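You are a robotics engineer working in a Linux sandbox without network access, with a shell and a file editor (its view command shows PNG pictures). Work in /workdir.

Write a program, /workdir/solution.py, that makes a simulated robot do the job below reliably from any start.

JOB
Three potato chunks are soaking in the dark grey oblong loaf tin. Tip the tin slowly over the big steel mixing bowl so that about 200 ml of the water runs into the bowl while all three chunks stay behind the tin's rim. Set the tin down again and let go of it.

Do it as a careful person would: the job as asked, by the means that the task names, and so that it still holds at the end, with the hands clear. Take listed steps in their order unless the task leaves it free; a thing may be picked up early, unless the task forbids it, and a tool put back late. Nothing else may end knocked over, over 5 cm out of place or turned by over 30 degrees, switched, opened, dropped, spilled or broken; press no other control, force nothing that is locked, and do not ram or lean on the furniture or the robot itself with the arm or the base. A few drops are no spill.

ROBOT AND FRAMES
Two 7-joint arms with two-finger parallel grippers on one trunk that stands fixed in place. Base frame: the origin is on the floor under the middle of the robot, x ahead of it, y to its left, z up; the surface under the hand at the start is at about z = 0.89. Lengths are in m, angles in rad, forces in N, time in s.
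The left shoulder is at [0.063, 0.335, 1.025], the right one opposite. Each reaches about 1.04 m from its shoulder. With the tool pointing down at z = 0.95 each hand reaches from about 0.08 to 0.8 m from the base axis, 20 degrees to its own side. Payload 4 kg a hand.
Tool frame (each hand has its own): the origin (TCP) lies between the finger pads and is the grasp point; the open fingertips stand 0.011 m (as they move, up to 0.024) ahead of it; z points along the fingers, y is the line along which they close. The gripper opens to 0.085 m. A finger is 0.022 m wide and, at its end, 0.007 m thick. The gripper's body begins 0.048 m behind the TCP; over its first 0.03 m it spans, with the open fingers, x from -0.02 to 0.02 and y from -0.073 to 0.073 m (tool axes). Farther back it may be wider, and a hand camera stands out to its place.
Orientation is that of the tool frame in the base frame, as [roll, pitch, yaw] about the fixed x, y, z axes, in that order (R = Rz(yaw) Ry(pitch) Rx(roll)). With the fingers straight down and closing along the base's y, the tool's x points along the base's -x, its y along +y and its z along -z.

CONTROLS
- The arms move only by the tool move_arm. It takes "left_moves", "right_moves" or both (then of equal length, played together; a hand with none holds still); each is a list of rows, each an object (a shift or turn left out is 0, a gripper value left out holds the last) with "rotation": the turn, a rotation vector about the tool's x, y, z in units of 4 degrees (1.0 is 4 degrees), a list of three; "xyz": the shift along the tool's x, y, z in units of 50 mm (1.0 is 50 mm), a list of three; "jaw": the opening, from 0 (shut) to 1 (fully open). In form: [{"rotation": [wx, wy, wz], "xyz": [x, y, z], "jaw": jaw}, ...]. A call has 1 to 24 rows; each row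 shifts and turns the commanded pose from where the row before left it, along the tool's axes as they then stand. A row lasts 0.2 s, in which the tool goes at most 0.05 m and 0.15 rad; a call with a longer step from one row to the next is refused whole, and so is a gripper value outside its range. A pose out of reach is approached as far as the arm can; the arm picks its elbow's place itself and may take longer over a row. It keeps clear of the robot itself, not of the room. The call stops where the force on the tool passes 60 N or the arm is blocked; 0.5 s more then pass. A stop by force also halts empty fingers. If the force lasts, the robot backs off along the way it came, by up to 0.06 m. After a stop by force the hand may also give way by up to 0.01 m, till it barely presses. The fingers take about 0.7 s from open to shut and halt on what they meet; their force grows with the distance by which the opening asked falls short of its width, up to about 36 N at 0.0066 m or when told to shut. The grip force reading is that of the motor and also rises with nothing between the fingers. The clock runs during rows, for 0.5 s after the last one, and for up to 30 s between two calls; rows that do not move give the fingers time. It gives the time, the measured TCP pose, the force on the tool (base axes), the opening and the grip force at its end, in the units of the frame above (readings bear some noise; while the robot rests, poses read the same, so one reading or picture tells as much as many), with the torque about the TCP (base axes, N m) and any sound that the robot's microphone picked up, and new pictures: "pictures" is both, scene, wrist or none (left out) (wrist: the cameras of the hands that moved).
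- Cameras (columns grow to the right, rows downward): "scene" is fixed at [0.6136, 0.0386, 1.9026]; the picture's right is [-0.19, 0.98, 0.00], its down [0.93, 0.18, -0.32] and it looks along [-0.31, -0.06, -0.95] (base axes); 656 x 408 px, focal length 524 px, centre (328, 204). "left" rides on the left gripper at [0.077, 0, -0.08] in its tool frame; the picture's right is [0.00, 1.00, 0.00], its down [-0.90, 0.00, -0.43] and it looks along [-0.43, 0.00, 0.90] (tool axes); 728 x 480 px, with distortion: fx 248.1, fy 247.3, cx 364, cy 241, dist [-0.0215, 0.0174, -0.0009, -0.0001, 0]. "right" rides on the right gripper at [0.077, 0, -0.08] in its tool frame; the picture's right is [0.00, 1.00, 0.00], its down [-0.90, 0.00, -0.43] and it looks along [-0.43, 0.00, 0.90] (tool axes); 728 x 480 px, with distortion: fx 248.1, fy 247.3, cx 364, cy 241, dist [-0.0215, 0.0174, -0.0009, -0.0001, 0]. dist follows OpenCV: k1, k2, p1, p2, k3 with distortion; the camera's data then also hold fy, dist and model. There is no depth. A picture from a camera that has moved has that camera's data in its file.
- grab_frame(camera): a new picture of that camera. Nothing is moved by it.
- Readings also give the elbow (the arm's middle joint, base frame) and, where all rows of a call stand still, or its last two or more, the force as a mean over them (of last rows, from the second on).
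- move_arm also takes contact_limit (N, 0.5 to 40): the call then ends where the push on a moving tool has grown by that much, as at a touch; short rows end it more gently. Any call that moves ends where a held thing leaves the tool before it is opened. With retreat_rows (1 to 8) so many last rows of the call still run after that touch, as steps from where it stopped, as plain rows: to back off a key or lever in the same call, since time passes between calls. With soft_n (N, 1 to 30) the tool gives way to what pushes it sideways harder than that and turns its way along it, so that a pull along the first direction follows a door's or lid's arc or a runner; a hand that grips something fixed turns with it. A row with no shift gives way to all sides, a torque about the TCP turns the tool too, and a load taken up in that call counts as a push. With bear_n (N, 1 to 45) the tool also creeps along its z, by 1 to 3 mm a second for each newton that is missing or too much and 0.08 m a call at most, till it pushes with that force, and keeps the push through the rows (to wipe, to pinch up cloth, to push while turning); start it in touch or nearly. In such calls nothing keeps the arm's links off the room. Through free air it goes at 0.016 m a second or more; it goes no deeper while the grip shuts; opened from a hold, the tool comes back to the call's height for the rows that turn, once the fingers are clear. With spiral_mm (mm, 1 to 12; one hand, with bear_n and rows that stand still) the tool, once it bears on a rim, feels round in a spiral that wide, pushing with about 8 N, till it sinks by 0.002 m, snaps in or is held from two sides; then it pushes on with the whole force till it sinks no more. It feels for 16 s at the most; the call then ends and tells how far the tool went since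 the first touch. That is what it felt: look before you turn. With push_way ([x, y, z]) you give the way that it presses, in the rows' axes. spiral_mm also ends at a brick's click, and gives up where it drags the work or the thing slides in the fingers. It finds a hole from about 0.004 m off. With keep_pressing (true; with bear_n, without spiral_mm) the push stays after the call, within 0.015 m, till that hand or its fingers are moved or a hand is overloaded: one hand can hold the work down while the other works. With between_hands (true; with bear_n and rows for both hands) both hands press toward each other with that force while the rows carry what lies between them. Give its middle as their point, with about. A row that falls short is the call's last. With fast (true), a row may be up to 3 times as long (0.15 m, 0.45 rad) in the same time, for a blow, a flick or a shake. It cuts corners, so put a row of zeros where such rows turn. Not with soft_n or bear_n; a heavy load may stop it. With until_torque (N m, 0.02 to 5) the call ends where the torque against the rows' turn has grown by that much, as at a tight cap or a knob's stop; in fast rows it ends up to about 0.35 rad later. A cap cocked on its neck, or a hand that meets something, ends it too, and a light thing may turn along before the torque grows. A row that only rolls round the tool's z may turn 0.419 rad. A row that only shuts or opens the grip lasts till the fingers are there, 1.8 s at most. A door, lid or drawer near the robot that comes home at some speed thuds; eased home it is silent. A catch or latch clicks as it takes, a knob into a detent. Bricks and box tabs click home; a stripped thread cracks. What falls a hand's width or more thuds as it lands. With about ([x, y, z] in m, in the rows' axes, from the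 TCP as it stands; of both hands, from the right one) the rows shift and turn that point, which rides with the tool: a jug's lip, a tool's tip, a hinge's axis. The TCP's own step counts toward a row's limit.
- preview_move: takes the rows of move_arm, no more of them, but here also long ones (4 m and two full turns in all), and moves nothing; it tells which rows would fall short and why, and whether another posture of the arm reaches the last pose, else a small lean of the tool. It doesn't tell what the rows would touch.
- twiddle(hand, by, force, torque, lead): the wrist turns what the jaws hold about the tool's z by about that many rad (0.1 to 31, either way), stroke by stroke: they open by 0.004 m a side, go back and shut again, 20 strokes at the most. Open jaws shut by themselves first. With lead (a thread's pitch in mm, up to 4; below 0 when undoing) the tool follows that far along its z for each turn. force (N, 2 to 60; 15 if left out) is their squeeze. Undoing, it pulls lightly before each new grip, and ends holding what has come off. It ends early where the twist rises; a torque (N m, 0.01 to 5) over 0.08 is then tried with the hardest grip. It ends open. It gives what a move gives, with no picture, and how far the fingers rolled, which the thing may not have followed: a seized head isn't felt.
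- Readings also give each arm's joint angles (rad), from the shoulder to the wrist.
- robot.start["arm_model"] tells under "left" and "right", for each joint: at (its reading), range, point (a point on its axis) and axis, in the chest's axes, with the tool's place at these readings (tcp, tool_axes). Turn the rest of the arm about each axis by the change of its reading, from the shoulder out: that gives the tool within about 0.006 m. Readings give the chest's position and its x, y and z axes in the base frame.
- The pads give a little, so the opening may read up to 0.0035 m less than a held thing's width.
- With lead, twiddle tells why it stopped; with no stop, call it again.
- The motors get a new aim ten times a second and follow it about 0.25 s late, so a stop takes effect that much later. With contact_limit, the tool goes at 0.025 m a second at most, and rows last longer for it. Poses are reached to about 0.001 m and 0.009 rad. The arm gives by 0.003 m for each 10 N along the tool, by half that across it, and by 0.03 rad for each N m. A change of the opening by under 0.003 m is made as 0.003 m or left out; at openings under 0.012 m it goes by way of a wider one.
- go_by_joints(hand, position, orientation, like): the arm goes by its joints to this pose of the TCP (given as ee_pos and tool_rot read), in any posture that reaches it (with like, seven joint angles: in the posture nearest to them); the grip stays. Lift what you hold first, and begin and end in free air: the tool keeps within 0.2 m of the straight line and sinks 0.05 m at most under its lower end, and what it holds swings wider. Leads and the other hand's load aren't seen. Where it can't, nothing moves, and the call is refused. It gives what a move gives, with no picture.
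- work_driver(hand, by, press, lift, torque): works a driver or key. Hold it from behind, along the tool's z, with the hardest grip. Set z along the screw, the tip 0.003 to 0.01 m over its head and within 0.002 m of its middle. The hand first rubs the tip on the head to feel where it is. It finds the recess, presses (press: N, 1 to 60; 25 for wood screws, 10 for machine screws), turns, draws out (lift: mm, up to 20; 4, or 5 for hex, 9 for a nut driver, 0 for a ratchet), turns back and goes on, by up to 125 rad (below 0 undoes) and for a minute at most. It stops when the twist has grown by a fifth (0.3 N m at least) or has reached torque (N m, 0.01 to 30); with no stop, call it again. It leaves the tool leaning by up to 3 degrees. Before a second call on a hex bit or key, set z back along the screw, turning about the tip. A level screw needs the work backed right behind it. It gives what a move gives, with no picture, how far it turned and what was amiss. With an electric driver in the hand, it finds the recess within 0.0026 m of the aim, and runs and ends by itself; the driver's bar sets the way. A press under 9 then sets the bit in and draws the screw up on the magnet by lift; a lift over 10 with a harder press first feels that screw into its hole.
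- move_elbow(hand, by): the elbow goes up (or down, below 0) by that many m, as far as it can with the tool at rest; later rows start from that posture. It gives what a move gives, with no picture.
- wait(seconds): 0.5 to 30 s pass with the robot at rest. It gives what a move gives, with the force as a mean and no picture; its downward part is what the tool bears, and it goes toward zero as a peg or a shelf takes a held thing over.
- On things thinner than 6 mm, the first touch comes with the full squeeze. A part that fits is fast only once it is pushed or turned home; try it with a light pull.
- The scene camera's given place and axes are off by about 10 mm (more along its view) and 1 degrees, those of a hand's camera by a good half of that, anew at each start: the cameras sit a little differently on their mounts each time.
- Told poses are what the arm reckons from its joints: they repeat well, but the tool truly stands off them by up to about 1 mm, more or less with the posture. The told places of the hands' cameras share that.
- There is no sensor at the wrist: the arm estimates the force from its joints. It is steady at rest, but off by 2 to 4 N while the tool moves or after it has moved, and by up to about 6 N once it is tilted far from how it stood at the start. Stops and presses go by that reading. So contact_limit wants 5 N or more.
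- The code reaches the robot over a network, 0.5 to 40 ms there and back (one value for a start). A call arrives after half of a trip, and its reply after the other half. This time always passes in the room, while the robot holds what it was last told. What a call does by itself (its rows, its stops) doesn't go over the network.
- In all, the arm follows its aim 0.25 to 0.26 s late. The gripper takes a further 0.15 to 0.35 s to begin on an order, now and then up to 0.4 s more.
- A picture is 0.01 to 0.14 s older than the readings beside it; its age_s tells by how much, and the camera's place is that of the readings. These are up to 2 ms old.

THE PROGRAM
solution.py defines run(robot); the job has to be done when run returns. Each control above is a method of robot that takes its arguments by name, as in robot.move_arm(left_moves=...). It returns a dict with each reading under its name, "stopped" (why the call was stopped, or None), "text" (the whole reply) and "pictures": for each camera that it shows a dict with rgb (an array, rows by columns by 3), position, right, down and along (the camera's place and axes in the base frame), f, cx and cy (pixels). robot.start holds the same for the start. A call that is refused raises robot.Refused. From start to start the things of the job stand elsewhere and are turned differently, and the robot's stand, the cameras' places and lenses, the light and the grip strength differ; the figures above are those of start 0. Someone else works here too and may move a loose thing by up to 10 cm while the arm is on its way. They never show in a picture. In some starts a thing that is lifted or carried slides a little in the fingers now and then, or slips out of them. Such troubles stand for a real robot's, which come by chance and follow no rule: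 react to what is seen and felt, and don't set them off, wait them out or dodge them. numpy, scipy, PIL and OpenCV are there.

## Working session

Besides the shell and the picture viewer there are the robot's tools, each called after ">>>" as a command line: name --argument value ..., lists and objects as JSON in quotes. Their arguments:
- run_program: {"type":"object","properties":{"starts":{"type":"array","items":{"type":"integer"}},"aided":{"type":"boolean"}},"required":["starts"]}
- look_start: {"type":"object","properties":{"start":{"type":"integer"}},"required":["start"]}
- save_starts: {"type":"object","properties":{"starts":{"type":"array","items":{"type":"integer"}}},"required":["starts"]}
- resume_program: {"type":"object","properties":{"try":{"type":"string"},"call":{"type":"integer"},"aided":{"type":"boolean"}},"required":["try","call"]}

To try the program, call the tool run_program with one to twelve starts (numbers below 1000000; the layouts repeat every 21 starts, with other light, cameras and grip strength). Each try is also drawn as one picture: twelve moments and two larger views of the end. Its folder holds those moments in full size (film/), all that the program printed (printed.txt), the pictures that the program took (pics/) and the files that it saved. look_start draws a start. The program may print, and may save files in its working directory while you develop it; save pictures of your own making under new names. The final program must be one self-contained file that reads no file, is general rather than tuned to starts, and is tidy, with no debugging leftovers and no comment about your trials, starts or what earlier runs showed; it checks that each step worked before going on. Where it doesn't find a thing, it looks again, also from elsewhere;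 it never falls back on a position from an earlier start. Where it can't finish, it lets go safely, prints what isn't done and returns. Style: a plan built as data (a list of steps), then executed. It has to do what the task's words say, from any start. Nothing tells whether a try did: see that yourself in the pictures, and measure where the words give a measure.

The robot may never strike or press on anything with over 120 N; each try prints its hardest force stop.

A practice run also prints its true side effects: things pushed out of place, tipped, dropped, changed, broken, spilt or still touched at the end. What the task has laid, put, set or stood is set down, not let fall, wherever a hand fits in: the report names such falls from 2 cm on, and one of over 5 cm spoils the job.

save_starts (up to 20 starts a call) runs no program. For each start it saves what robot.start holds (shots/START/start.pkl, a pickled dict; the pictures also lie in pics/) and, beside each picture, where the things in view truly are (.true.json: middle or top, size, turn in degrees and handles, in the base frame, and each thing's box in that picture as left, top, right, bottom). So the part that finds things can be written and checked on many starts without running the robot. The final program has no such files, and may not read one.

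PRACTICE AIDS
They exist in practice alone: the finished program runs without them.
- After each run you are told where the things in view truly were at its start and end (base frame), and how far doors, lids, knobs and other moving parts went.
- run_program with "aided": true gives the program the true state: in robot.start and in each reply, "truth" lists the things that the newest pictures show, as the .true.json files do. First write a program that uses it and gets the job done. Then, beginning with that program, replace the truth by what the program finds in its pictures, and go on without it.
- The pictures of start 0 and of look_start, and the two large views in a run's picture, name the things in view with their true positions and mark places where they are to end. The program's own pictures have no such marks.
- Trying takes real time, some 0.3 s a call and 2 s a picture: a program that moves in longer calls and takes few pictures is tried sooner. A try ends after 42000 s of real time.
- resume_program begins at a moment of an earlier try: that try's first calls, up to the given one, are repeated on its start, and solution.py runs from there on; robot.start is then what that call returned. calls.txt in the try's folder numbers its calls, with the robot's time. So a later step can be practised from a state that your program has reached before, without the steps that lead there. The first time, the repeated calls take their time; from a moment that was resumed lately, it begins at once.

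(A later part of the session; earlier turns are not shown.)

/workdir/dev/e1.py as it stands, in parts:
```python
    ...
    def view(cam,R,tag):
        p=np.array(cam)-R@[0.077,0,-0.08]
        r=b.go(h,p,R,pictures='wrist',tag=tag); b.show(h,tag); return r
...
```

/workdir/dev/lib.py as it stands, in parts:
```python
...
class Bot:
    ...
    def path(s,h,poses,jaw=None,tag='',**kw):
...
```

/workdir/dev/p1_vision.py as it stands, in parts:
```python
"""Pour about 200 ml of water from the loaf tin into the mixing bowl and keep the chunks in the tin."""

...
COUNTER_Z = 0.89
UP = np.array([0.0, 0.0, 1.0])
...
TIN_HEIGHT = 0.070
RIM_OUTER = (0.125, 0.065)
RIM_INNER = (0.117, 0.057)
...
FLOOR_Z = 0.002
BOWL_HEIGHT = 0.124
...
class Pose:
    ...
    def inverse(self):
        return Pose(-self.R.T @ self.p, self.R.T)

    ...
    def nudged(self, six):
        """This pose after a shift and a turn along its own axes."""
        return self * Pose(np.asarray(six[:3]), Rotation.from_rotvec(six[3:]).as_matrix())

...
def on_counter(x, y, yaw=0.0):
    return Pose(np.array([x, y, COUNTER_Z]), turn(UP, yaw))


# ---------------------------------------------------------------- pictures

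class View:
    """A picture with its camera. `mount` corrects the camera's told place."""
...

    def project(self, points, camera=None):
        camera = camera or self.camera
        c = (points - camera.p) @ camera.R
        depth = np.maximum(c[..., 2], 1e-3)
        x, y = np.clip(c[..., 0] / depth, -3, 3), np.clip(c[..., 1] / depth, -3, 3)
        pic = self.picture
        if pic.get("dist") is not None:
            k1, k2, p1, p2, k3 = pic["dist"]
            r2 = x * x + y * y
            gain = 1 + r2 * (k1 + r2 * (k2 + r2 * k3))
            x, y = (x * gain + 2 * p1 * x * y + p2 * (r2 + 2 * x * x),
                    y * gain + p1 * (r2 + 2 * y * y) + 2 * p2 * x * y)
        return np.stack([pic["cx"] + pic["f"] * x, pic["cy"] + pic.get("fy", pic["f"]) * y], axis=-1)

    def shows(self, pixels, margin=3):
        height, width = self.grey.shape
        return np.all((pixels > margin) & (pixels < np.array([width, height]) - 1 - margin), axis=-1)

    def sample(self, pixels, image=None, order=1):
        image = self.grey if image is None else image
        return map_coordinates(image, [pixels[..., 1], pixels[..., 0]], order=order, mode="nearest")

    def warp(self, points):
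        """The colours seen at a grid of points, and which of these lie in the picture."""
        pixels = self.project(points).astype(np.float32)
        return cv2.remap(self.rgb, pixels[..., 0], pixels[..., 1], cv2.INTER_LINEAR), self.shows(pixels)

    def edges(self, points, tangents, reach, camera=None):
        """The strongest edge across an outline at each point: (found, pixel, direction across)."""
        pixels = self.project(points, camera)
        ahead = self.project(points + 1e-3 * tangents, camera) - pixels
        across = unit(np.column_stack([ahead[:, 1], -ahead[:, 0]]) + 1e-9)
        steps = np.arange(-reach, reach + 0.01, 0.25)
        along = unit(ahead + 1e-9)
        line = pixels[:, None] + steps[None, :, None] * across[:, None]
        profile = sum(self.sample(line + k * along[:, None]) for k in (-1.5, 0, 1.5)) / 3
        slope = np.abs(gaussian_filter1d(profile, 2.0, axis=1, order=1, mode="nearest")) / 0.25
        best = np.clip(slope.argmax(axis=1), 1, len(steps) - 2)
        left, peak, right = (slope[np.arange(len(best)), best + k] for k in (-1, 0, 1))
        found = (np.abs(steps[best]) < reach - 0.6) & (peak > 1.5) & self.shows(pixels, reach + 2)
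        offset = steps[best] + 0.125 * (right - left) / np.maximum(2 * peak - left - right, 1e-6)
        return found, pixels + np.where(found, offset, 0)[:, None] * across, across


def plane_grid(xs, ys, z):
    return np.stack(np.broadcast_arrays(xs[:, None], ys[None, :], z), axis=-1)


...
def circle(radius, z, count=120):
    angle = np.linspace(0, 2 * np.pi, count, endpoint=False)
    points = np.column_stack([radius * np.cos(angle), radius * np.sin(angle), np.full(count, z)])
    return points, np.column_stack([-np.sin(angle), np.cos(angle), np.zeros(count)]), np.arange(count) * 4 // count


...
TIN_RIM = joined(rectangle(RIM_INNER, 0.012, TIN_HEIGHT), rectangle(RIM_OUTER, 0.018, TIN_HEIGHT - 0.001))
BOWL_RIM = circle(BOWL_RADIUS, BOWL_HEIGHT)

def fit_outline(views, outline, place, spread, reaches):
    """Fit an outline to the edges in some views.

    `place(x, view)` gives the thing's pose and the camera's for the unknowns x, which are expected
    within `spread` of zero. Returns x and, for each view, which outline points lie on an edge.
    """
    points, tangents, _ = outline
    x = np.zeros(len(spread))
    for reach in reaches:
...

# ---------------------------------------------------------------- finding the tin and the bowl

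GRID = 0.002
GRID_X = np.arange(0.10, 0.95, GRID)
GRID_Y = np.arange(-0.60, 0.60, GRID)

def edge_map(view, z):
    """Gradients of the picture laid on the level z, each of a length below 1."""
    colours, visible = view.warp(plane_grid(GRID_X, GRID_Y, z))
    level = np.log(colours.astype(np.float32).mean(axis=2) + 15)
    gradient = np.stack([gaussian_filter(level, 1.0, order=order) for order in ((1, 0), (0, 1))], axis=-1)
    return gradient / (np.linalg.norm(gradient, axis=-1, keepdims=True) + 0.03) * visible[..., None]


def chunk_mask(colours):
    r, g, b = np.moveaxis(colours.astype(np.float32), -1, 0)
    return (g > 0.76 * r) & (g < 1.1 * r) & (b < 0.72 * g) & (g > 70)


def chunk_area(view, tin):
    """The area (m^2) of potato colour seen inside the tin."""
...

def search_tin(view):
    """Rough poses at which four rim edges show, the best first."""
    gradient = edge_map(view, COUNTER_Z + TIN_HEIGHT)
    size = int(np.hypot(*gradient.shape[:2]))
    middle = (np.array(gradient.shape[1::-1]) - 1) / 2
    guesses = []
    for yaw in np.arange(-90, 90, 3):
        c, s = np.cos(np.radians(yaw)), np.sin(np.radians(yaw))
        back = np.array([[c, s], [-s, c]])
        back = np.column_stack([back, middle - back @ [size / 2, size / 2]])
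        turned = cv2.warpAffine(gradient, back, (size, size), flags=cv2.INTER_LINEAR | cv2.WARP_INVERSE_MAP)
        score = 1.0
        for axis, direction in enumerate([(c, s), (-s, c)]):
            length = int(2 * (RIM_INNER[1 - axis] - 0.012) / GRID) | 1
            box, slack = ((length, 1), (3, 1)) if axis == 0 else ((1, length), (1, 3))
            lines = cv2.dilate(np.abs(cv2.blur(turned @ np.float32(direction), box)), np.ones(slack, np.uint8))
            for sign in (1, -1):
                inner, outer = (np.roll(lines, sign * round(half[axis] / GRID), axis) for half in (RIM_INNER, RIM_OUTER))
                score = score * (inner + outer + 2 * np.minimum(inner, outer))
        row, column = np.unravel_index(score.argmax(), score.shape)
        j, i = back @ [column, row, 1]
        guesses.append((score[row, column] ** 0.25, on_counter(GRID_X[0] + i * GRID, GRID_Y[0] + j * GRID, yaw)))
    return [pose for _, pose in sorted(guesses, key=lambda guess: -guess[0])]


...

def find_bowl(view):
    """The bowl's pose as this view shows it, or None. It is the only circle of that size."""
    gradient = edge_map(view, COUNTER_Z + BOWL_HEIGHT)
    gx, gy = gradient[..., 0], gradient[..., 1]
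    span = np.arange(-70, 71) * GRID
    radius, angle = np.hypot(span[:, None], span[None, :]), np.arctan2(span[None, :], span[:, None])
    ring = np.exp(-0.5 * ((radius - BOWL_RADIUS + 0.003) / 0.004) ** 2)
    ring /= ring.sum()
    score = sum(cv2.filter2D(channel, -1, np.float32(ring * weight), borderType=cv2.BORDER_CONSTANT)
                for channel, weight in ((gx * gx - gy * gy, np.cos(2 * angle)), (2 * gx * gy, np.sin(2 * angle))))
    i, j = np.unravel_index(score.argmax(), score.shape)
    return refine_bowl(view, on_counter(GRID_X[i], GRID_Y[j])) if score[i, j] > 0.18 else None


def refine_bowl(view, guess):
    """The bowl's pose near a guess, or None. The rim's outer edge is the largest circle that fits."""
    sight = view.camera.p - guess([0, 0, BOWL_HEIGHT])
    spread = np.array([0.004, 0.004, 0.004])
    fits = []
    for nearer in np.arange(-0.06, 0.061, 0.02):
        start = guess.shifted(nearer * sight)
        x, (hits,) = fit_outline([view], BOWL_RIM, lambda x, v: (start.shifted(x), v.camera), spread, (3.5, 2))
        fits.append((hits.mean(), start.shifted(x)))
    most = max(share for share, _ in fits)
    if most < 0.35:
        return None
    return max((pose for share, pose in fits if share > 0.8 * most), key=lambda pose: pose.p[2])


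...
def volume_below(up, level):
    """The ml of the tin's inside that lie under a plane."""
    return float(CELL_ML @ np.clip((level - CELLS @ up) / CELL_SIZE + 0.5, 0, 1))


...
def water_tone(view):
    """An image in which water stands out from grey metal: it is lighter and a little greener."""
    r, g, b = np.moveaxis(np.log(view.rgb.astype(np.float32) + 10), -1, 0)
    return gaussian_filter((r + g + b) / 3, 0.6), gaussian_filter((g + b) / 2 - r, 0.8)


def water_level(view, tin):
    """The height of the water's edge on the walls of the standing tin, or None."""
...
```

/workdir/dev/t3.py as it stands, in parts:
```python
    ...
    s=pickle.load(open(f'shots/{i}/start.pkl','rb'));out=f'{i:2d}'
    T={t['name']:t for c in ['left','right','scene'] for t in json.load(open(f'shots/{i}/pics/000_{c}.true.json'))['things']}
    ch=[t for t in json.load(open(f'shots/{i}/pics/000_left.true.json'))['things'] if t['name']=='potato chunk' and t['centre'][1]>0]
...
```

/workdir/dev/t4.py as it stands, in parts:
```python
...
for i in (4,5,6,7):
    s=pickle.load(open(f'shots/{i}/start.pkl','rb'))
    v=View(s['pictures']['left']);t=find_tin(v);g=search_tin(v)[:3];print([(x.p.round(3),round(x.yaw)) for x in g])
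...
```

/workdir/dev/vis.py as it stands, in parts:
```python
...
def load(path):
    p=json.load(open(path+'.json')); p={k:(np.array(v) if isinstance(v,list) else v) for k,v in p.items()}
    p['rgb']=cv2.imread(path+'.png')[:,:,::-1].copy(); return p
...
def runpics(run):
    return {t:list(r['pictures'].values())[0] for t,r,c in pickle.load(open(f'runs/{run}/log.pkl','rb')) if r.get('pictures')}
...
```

View /workdir/dev/m.png

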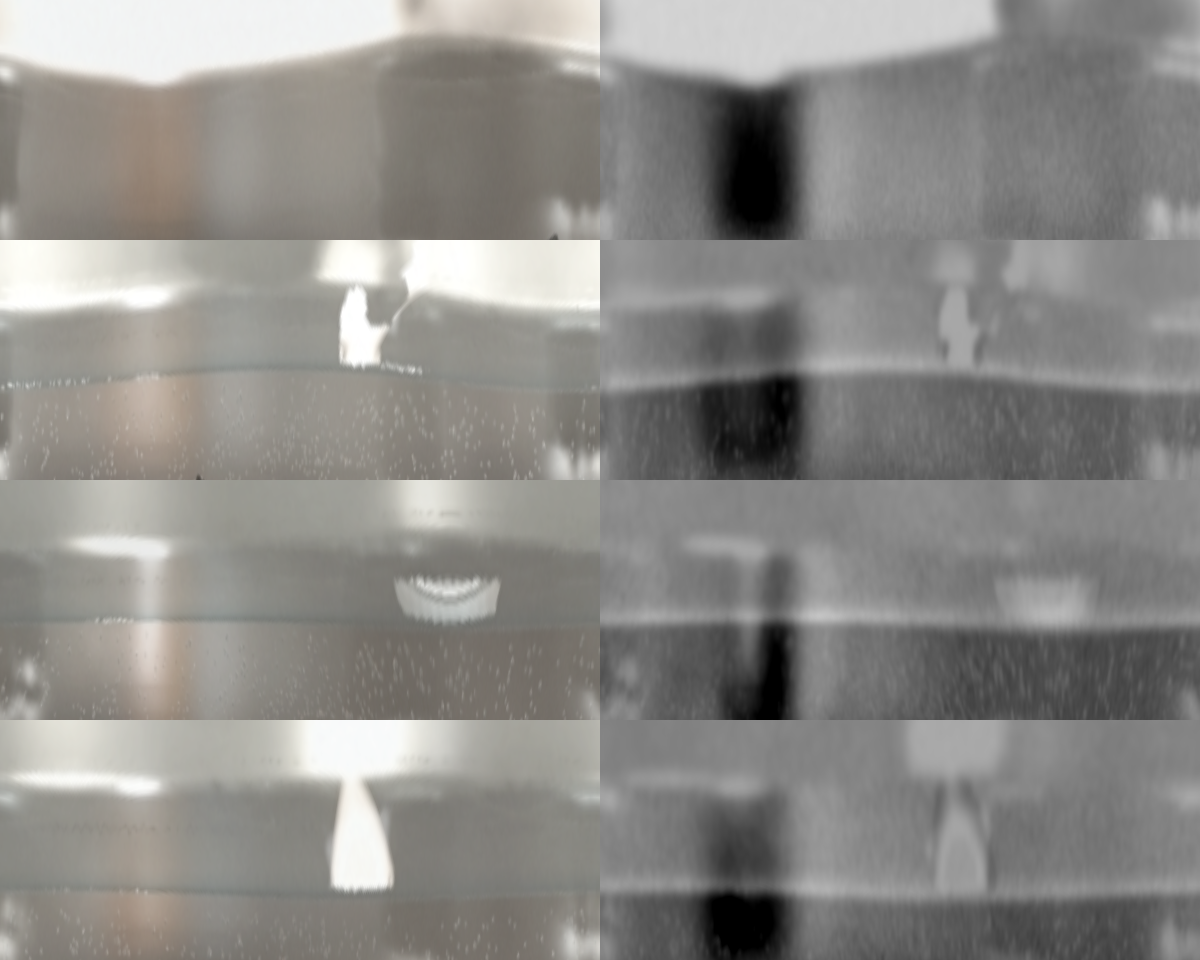

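```bash
cd /workdir; python - <<'E'
s=open('dev/p1_vision.py').read()
a=s.index('def edge_map(view, z):');b=s.index('def chunk_mask')
s=s[:a]+'''def edge_map(view, z):
    """Gradients of the picture laid on the level z, each of a length below 1, and how grey it is there."""
    colours, visible = view.warp(plane_grid(GRID_X, GRID_Y, z))
    logs = np.log(colours.astype(np.float32) + 15)
    gradient = np.stack([gaussian_filter(logs.mean(axis=2), 1.0, order=order) for order in ((1, 0), (0, 1))], axis=-1)
    gradient *= (visible / (np.linalg.norm(gradient, axis=-1) + 0.03))[..., None]
    tint = cv2.dilate(cv2.blur(np.ptp(logs, axis=2), (3, 3)), np.ones((5, 5), np.uint8))
    return gradient, np.clip((0.7 - tint) / 0.3, 0, 1)


'''+s[b:]
a=s.index('def search_tin(view):');b=s.index('def find_bowl')
s=s[:a]+'''def search_tin(view, lift):
    """Rough poses, with scores, at which four grey rim edges show if the tin seems `lift` above the counter."""
    gradient, greyness = edge_map(view, COUNTER_Z + TIN_HEIGHT + lift)
    gradient *= greyness[..., None]
    size = max(gradient.shape)
    middle = (np.array(gradient.shape[1::-1]) - 1) / 2
    guesses = []
    for yaw in np.arange(-90, 90, 3):
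        c, s = np.cos(np.radians(yaw)), np.sin(np.radians(yaw))
        back = np.array([[c, s], [-s, c]])
        back = np.column_stack([back, middle - back @ [size / 2, size / 2]])
        turned = cv2.warpAffine(gradient, back, (size, size), flags=cv2.INTER_LINEAR | cv2.WARP_INVERSE_MAP)
        score = 1.0
        for axis, (u, v) in enumerate([(c, s), (-s, c)]):
            length = int(2 * (RIM_INNER[1 - axis] - 0.012) / GRID) | 1
            box, slack = ((length, 1), (3, 1)) if axis == 0 else ((1, length), (1, 3))
            across = cv2.addWeighted(turned[..., 0], u, turned[..., 1], v, 0)
            lines = cv2.dilate(np.abs(cv2.blur(across, box)), np.ones(slack, np.uint8))
            for sign in (1, -1):
                inner, outer = (np.roll(lines, sign * round(half[axis] / GRID), axis) for half in (RIM_INNER, RIM_OUTER))
                score = score * (inner + outer + 2 * np.minimum(inner, outer))
        for _ in range(3):
            row, column = np.unravel_index(score.argmax(), score.shape)
            j, i = back @ [column, row, 1]
            pose = on_counter(GRID_X[0] + i * GRID, GRID_Y[0] + j * GRID, yaw).shifted(lift * UP)
            guesses.append((score[row, column], pose))
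            score[max(row - 2, 0):row + 3, max(column - 2, 0):column + 3] = 0
    return guesses


def fit_tin(view, guess):
    """The tin's pose near a guess, and the share of the rim that then lies on edges."""
    spread = np.array([0.006, 0.006, 0.006, 0.012, 0.012, 0.04])
    x, hits = fit_outline(view, TIN_RIM, guess.nudged, spread, (3.5, 2.5, 2))
    sides = [hits[TIN_RIM[2] == side].mean() for side in range(4)]
    return guess.nudged(x), 0.75 * np.mean(sides) + 0.25 * min(sides)


def find_tin(view):
    """The tin's pose as this view shows it, or None. It is the rim that has potato inside."""
    guesses = [guess for lift in (-0.01, 0, 0.01) for guess in search_tin(view, lift)]
    best, best_share = None, 0.55
    for _, guess in sorted(guesses, key=lambda guess: -guess[0])[:12]:
        if 0.0012 < chunk_area(view, guess) < 0.008:
            tin, share = fit_tin(view, guess)
            if share > best_share:
                best, best_share = tin, share
            if best_share > 0.9:
                break
    return best


'''+s[b:]
a=s.index('def fit_outline(');b=s.index('# ---------------------------------------------------------------- finding the tin')
s=s[:a]+'''def fit_outline(view, outline, place, spread, reaches):
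    """Fit an outline to the edges in a view.

    `place(x)` gives the thing's pose for the unknowns x, which are expected within `spread` of zero.
    Returns x and which of the outline's points then lie on an edge.
    """
    points, tangents, _ = outline
    x = np.zeros(len(spread))
    for reach in reaches:
        pose = place(x)
        found, pixels, across = view.edges(pose(points), tangents @ pose.R.T, reach)

        def misses(x):
            return ((view.project(place(x)(points)) - pixels) * across).sum(axis=1)

        def cost(x):
            miss = misses(x)[found] / max(0.4, reach / 5)
            return np.concatenate([np.sign(miss) * np.sqrt(np.log1p(miss ** 2)), x / spread])

        x = least_squares(cost, x, x_scale=spread, max_nfev=25).x
    return x, found & (np.abs(misses(x)) < 0.45 * reach)


'''+s[b:]
s=s.replace('''    def project(self, points, camera=None):
        camera = camera or self.camera
        c = (points - camera.p) @ camera.R''','''    def project(self, points):
        c = (points - self.camera.p) @ self.camera.R''')
s=s.replace("def edges(self, points, tangents, reach, camera=None):","def edges(self, points, tangents, reach):")
s=s.replace("pixels = self.project(points, camera)\n        ahead = self.project(points + 1e-3 * tangents, camera) - pixels","pixels = self.project(points)\n        ahead = self.project(points + 1e-3 * tangents) - pixels")
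s=s.replace("    gradient = edge_map(view, COUNTER_Z + BOWL_HEIGHT)\n","    gradient, _ = edge_map(view, COUNTER_Z + BOWL_HEIGHT)\n")
s=s.replace("x, (hits,) = fit_outline([view], BOWL_RIM, lambda x, v: (start.shifted(x), v.camera), spread, (3.5, 2))","x, hits = fit_outline(view, BOWL_RIM, start.shifted, spread, (3.5, 2))")
s+='''

POOL_STEP = 0.00025
POOL_RADII = np.arange(0.052, 0.100, POOL_STEP)
POOL_DEPTHS = 0.55 * (POOL_RADII - 0.048) + 10.5 * (POOL_RADII - 0.048) ** 2
POOL_ML = 1e6 * np.pi * np.cumsum(np.diff(POOL_DEPTHS, prepend=0) * POOL_RADII ** 2)


def pool_volume(view, bowl):
    """The ml in the bowl, from the circle at which the water's tint ends, or None if there is none."""
    angles = np.linspace(0, 2 * np.pi, 120, endpoint=False)
    outward = np.stack([np.cos(angles), np.sin(angles), 0 * angles], axis=-1)
    wall = POOL_RADII[:, None, None] * outward + (FLOOR_Z + POOL_DEPTHS)[:, None, None] * UP
    tint = view.sample(view.project(bowl(wall)), water_tone(view)[1])
    fading = -gaussian_filter1d(tint, 2.0, axis=0, order=1, mode="nearest") / POOL_STEP / 1000
    evidence = np.tanh(fading / 0.02)
    rows = np.arange(len(POOL_RADII))[:, None]
    best_score, best_row = 0.0, 0
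    for dx in range(-14, 15):
        for dy in range(-14, 15):
            shifted = np.clip(rows + np.rint(outward @ [dx, dy, 0]).astype(int), 0, rows[-1])
            scores = np.take_along_axis(evidence, shifted, axis=0).mean(axis=1) * (POOL_RADII > 0.058)
            if scores.max() > best_score:
                best_score, best_row = scores.max(), scores.argmax()
    return float(POOL_ML[best_row]), POOL_RADII[best_row], best_score
'''
open('dev/p1_vision.py','w').write(s)
E
cat > dev/t1.py <<'E'
import sys,pickle,json,time; sys.path.insert(0,'dev')
from p1_vision import *
np.set_printoptions(precision=0,suppress=True,linewidth=200)
for i in range(int(sys.argv[1]),14,2):
    s=pickle.load(open(f'shots/{i}/start.pkl','rb'));out=f'{i:2d}'
    T={t['name']:t for c in ['left','right','scene'] for t in json.load(open(f'shots/{i}/pics/000_{c}.true.json'))['things']}
    for c in ['left','right','scene']:
        v=View(s['pictures'][c]);t0=time.time();t=find_tin(v);dt=time.time()-t0;b=find_bowl(v)
        e=None if t is None else (t([0,0,0.07])-T['loaf tin']['centre']-[0,0,0.035])*1000
        out+=f" | {c[0]} {e} {'' if t is None else (round(t.yaw,1),round(float(fit_tin(v,t)[1]),2))} B{b and ((b.p-T['steel mixing bowl']['centre'])[:2]*1000)} {dt:.1f}s"
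    print(out.replace('np.float64',''))
E
export OMP_NUM_THREADS=1; python dev/t1.py 0 > /tmp/a.txt & python dev/t1.py 1 > /tmp/b.txt; wait; sort -n /tmp/a.txt /tmp/b.txt
cat > dev/t2.py <<'E'
import sys,pickle,time; sys.path.insert(0,'dev')
from p1_vision import *
from vis import runpics
np.set_printoptions(precision=1,suppress=True,linewidth=200)
A=runpics('005_start2');B=runpics('002_start2');D=runpics('004_start2')
for n,p in[('l90',A['level0_90']),('l0',A['level0']),('l0b',A['level0b']),('top',B['top']),('back',B['back']),('l1',A['level1']),('empty',D['level1'])]:
    t0=time.time();v=View(p);t=find_tin(v);z=water_level(v,t);print(n,t.p*1000,fit_tin(v,t)[1],t.tilt,z,z and volume_below(UP,z),round(time.time()-t0,1))
for p in[A['bowl0'],A['bowl1'],A['bowl1b'],D['bowl']]:
    v=View(p);b=find_bowl(v);t0=time.time();print(b.p*1000,pool_volume(v,b),round(time.time()-t0,1))
E
python dev/t2.py
```

```text
 0 | l [5. 0. 6.] ((-0.2), 0.79) B[ 5. -3.] 2.0s | r [-2.  5. -5.] ((0.0), 0.95) B[-4.  4.] 1.6s | s [  3.  -9. -14.] ((-1.3), 1.0) B[-2. -7.] 1.5s
 1 | l [-4. -3.  1.] ((0.7), 0.85) B[-2.  1.] 2.0s | r [-2. -5. -9.] ((-0.1), 0.71) B[-5. -5.] 1.9s | s [ 5.  6. -2.] ((-0.4), 0.66) B[-0.  5.] 2.0s
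 2 | l [-2.  4.  1.] ((0.3), 0.93) B[-4. 11.] 1.6s | r [  1.  -3. -12.] ((0.3), 0.85) B[ 2. -3.] 1.9s | s [  1. -19.  12.] ((-0.2), 1.0) B[  0. -18.] 1.5s
 3 | l [-1.  2. 12.] ((-0.3), 0.99) B[  6. -11.] 1.6s | r [  6.   3. -15.] ((-0.0), 0.86) B[4. 2.] 2.0s | s [ 9. -4.  1.] ((-0.2), 0.78) B[8. 4.] 1.8s
 4 | l [  2.  -1. -10.] ((-0.2), 0.9) B[  1. -12.] 1.9s | r [-2.  4. -3.] ((0.1), 0.88) B[-3.  2.] 1.8s | s [-12.   3.   2.] ((-0.3), 1.0) B[-12.   1.] 1.6s
 5 | l [-1. -3.  1.] ((-0.6), 0.78) B[-5. -1.] 1.8s | r [-3. -0.  8.] ((0.5), 0.71) B[-1.  2.] 2.0s | s [  3.  -5. -16.] ((0.0), 0.93) B[2. 2.] 1.6s
 6 | l [-19.   2.  15.] ((0.7), 0.9) B[-15.  -2.] 2.0s | r [-0.  8.  3.] ((0.5), 0.77) B[-3.  3.] 1.9s | s [-13.   4. -11.] ((0.0), 0.89) B[-12.   4.] 1.8s
 7 | l [-5.  3. 14.] ((0.1), 0.73) B[-4.  5.] 2.0s | r [ 0. -4.  6.] ((-0.4), 0.71) B[-5. -4.] 2.0s | s [  3.   8. -12.] ((-1.5), 0.78) B[-6.  8.] 1.8s
 8 | l [-6. -2. -1.] ((-0.1), 1.0) B[-8.  1.] 1.5s | r [ -5. -10.   4.] ((0.1), 0.77) B[-4. -2.] 1.8s | s [17. -6. 15.] ((0.3), 0.81) B[10. -4.] 1.8s
 9 | l [-3. -2. -2.] ((-0.7), 0.81) B[-7. -1.] 1.9s | r [ -3. -12.   1.] ((-1.1), 0.74) B[ 6. -4.] 2.0s | s [-14.   8.   5.] ((-0.0), 0.72) B[-13.  15.] 1.7s
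10 | l [-1.  5.  3.] ((0.1), 0.79) B[-2.  7.] 1.9s | r [-4. -0. 14.] ((-0.1), 0.82) B[-5. -0.] 1.8s | s [ 7. -3.  9.] ((1.2), 0.77) B[ 5. -3.] 1.7s
11 | l [ 10.   7. -13.] ((-0.4), 0.83) B[-4.  1.] 1.8s | r [6. 0. 8.] ((-0.0), 0.95) B[ 1. -0.] 1.6s | s [  4. -20. -12.] ((1.0), 1.0) B[  9. -18.] 1.6s
12 | l [ 2. -0. 10.] ((-0.2), 0.82) B[ 1. -5.] 2.0s | r [-9. -5.  9.] ((0.7), 0.95) B[-5. -4.] 1.5s | s [ 14.  -2. -19.] ((-0.4), 0.74) B[13.  1.] 2.0s
13 | l [-4. -3.  3.] ((-0.1), 0.85) B[-7. -0.] 1.8s | r [ 3. -4.  6.] ((0.4), 0.63) B[-0. -3.] 2.1s | s [23. -3. -2.] ((-0.7), 0.82) B[19.  1.] 1.6s
l90 [476.7 168.8 891.5] 0.8516355140186916 0.6441156770901406 0.032726655251185996 614.5074459732474 1.9
l0 [481.4 167.8 891.2] 0.995911214953271 0.7022554995281424 0.03269501301015513 613.8153967425292 1.3
l0b [481.4 160.1 890.1] 0.6511980513024458 0.3219419464916754 0.03259513582213432 611.6309771538969 1.9
top [478.3 173.3 891.3] 0.9836448598130841 0.4352663748349799 0.032728118628960925 614.5394515907502 1.3
back [477.3 173.8 890.8] 0.9715773513620998 0.42243785379231313 0.032683085200379415 613.5545229450232 1.2
l1 [482.  167.2 891.2] 0.9504996023066216 0.764243414928784 0.016773908472514913 281.599204114374 1.3
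empty [481.3 168.1 891.5] 0.8031666335255518 0.7231800136382149 0.01749340377197462 295.9465370087224 1.7
[ 510.3 -150.   882.2] (62.24193983018059, np.float64(0.05825), np.float32(0.3832407)) 0.1
[ 513.5 -139.   884.5] (292.4827164796378, np.float64(0.07525000000000001), np.float32(0.7833525)) 0.1
[ 516.9 -136.4  881.9] (312.97091742225865, np.float64(0.07625000000000001), np.float32(0.807115)) 0.1
[ 513.  -147.4  879.7] (505.5495669779006, np.float64(0.08400000000000002), np.float32(0.77086675)) 0.1
```

```bash
cd /workdir; cat > dev/t6.py <<'E'
import sys,pickle,time; sys.path.insert(0,'dev')
from p1_vision import *
np.set_printoptions(precision=1,suppress=True,linewidth=200)
L={t:r for t,r,c in pickle.load(open('runs/005_start2/log.pkl','rb')) if r.get('pictures')}
print(L['held0'].keys())
P=lambda t:list(L[t]['pictures'].values())[0]
vs=[View(P(t)) for t in('level0_90','level0')];ts=[find_tin(v) for v in vs]
corners=np.array([[sx*RIM_INNER[0],sy*RIM_INNER[1],TIN_HEIGHT] for sx in(1,-1) for sy in(1,-1)])
def cost(x):
    tin=on_counter(*x[6:])
    miss=[(v.told.nudged(x[:6])*v.told.inverse()*t)(corners)-tin(corners) for v,t in zip(vs,ts)]
    return np.concatenate([np.ravel(miss)/0.001,x[:3]/0.005,x[3:6]/0.01])
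r=least_squares(cost,[0]*6+[*ts[1].p[:2],ts[1].yaw]);x=r.x;print(x[:3]*1000,np.degrees(x[3:6]),x[6:8]*1000,x[8],np.abs(r.fun).max())
tin=on_counter(*x[6:]);mount=x[:6]
v0=View(P('held0'),mount);c0=v0.camera
ims=[]
for t in['held0','held1','tilt18','tilt24','tilt30','held2']:
    v=View(P(t),mount);exp=v.camera*c0.inverse()*tin
    px=v.project(exp(TIN_RIM[0]));keep=v.shows(px,8)&(px[:,1]<270+0.6*np.maximum(0,np.abs(px[:,0]-364)-130))&(TIN_RIM[2]<2)
    out=tuple(a[keep] for a in TIN_RIM)
    piv=Pose(np.array([-0.02,0.055,0.048]),np.eye(3))
    place=lambda x:exp*piv.nudged(x)*piv.inverse()
    x,h=fit_outline(v,out,place,np.array([.001,.002,.006,.05,.08,.02]),(10,6,3,2))
    f=place(x);print(t,x[:3]*1000,np.degrees(x[3:]),h.mean().round(2),keep.sum(),f([0,0,.035])*1000,round(f.yaw,1),round(f.tilt,1),[(k['centre'],k['yaw'],k['tilt']) for k in L[t].get('truth',[]) if k['name']=='loaf tin'])
    im=v.rgb[:,:,::-1].copy()
    for u,k in zip(v.project(f(out[0])),h): cv2.circle(im,tuple(int(a+.5) for a in u),1,(0,255,0) if k else (0,0,255),-1)
    ims.append(im[:400,300:])
cv2.imwrite('dev/m.png',np.vstack([np.hstack(ims[:3]),np.hstack(ims[3:])]))
E
python dev/t6.py
```

```text
dict_keys(['stopped', 'text', 'taken', 'truth', 'pictures'])
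[-2.   4.1  1.4] [ 0.6 -0.2 -0. ] [479.9 170.4] 0.21199611963751236 0.9737311516997936
held0 [ 0.  -0.   2.4] [ 1.2  0.2 -0.2] 0.68 66 [479.7 170.6 926.2] 0.0 1.2 [([0.48, 0.169, 0.925], 180.0, 0)]
held1 [-0.   0.3  2.9] [ 1.4  0.3 -0.3] 0.8 66 [ 630.9  -88.5 1106.7] -0.1 1.4 [([0.631, -0.091, 1.105], 180.0, 0)]
tilt18 [-0. -0.  3.] [ 1.3  0.8 -0.3] 0.64 66 [ 634.   -88.  1115.8] -1.3 18.0 [([0.635, -0.089, 1.115], 179.0, 18)]
tilt24 [-0.   0.1  3.1] [ 1.3  0.8 -0.4] 0.65 66 [ 632.8  -88.3 1122.3] -2.2 23.4 [([0.634, -0.09, 1.121], 178.0, 23)]
tilt30 [-0.   0.   2.9] [ 1.1  1.  -0.5] 0.62 66 [ 629.8  -89.2 1136.4] -3.3 29.6 [([0.631, -0.091, 1.135], 177.0, 30)]
held2 [-0.  -0.3  2. ] [ 1.   0.3 -0.1] 0.7 66 [ 630.5  -88.5 1105.1] -0.0 1.2 [([0.631, -0.09, 1.104], 180.0, 0)]
```

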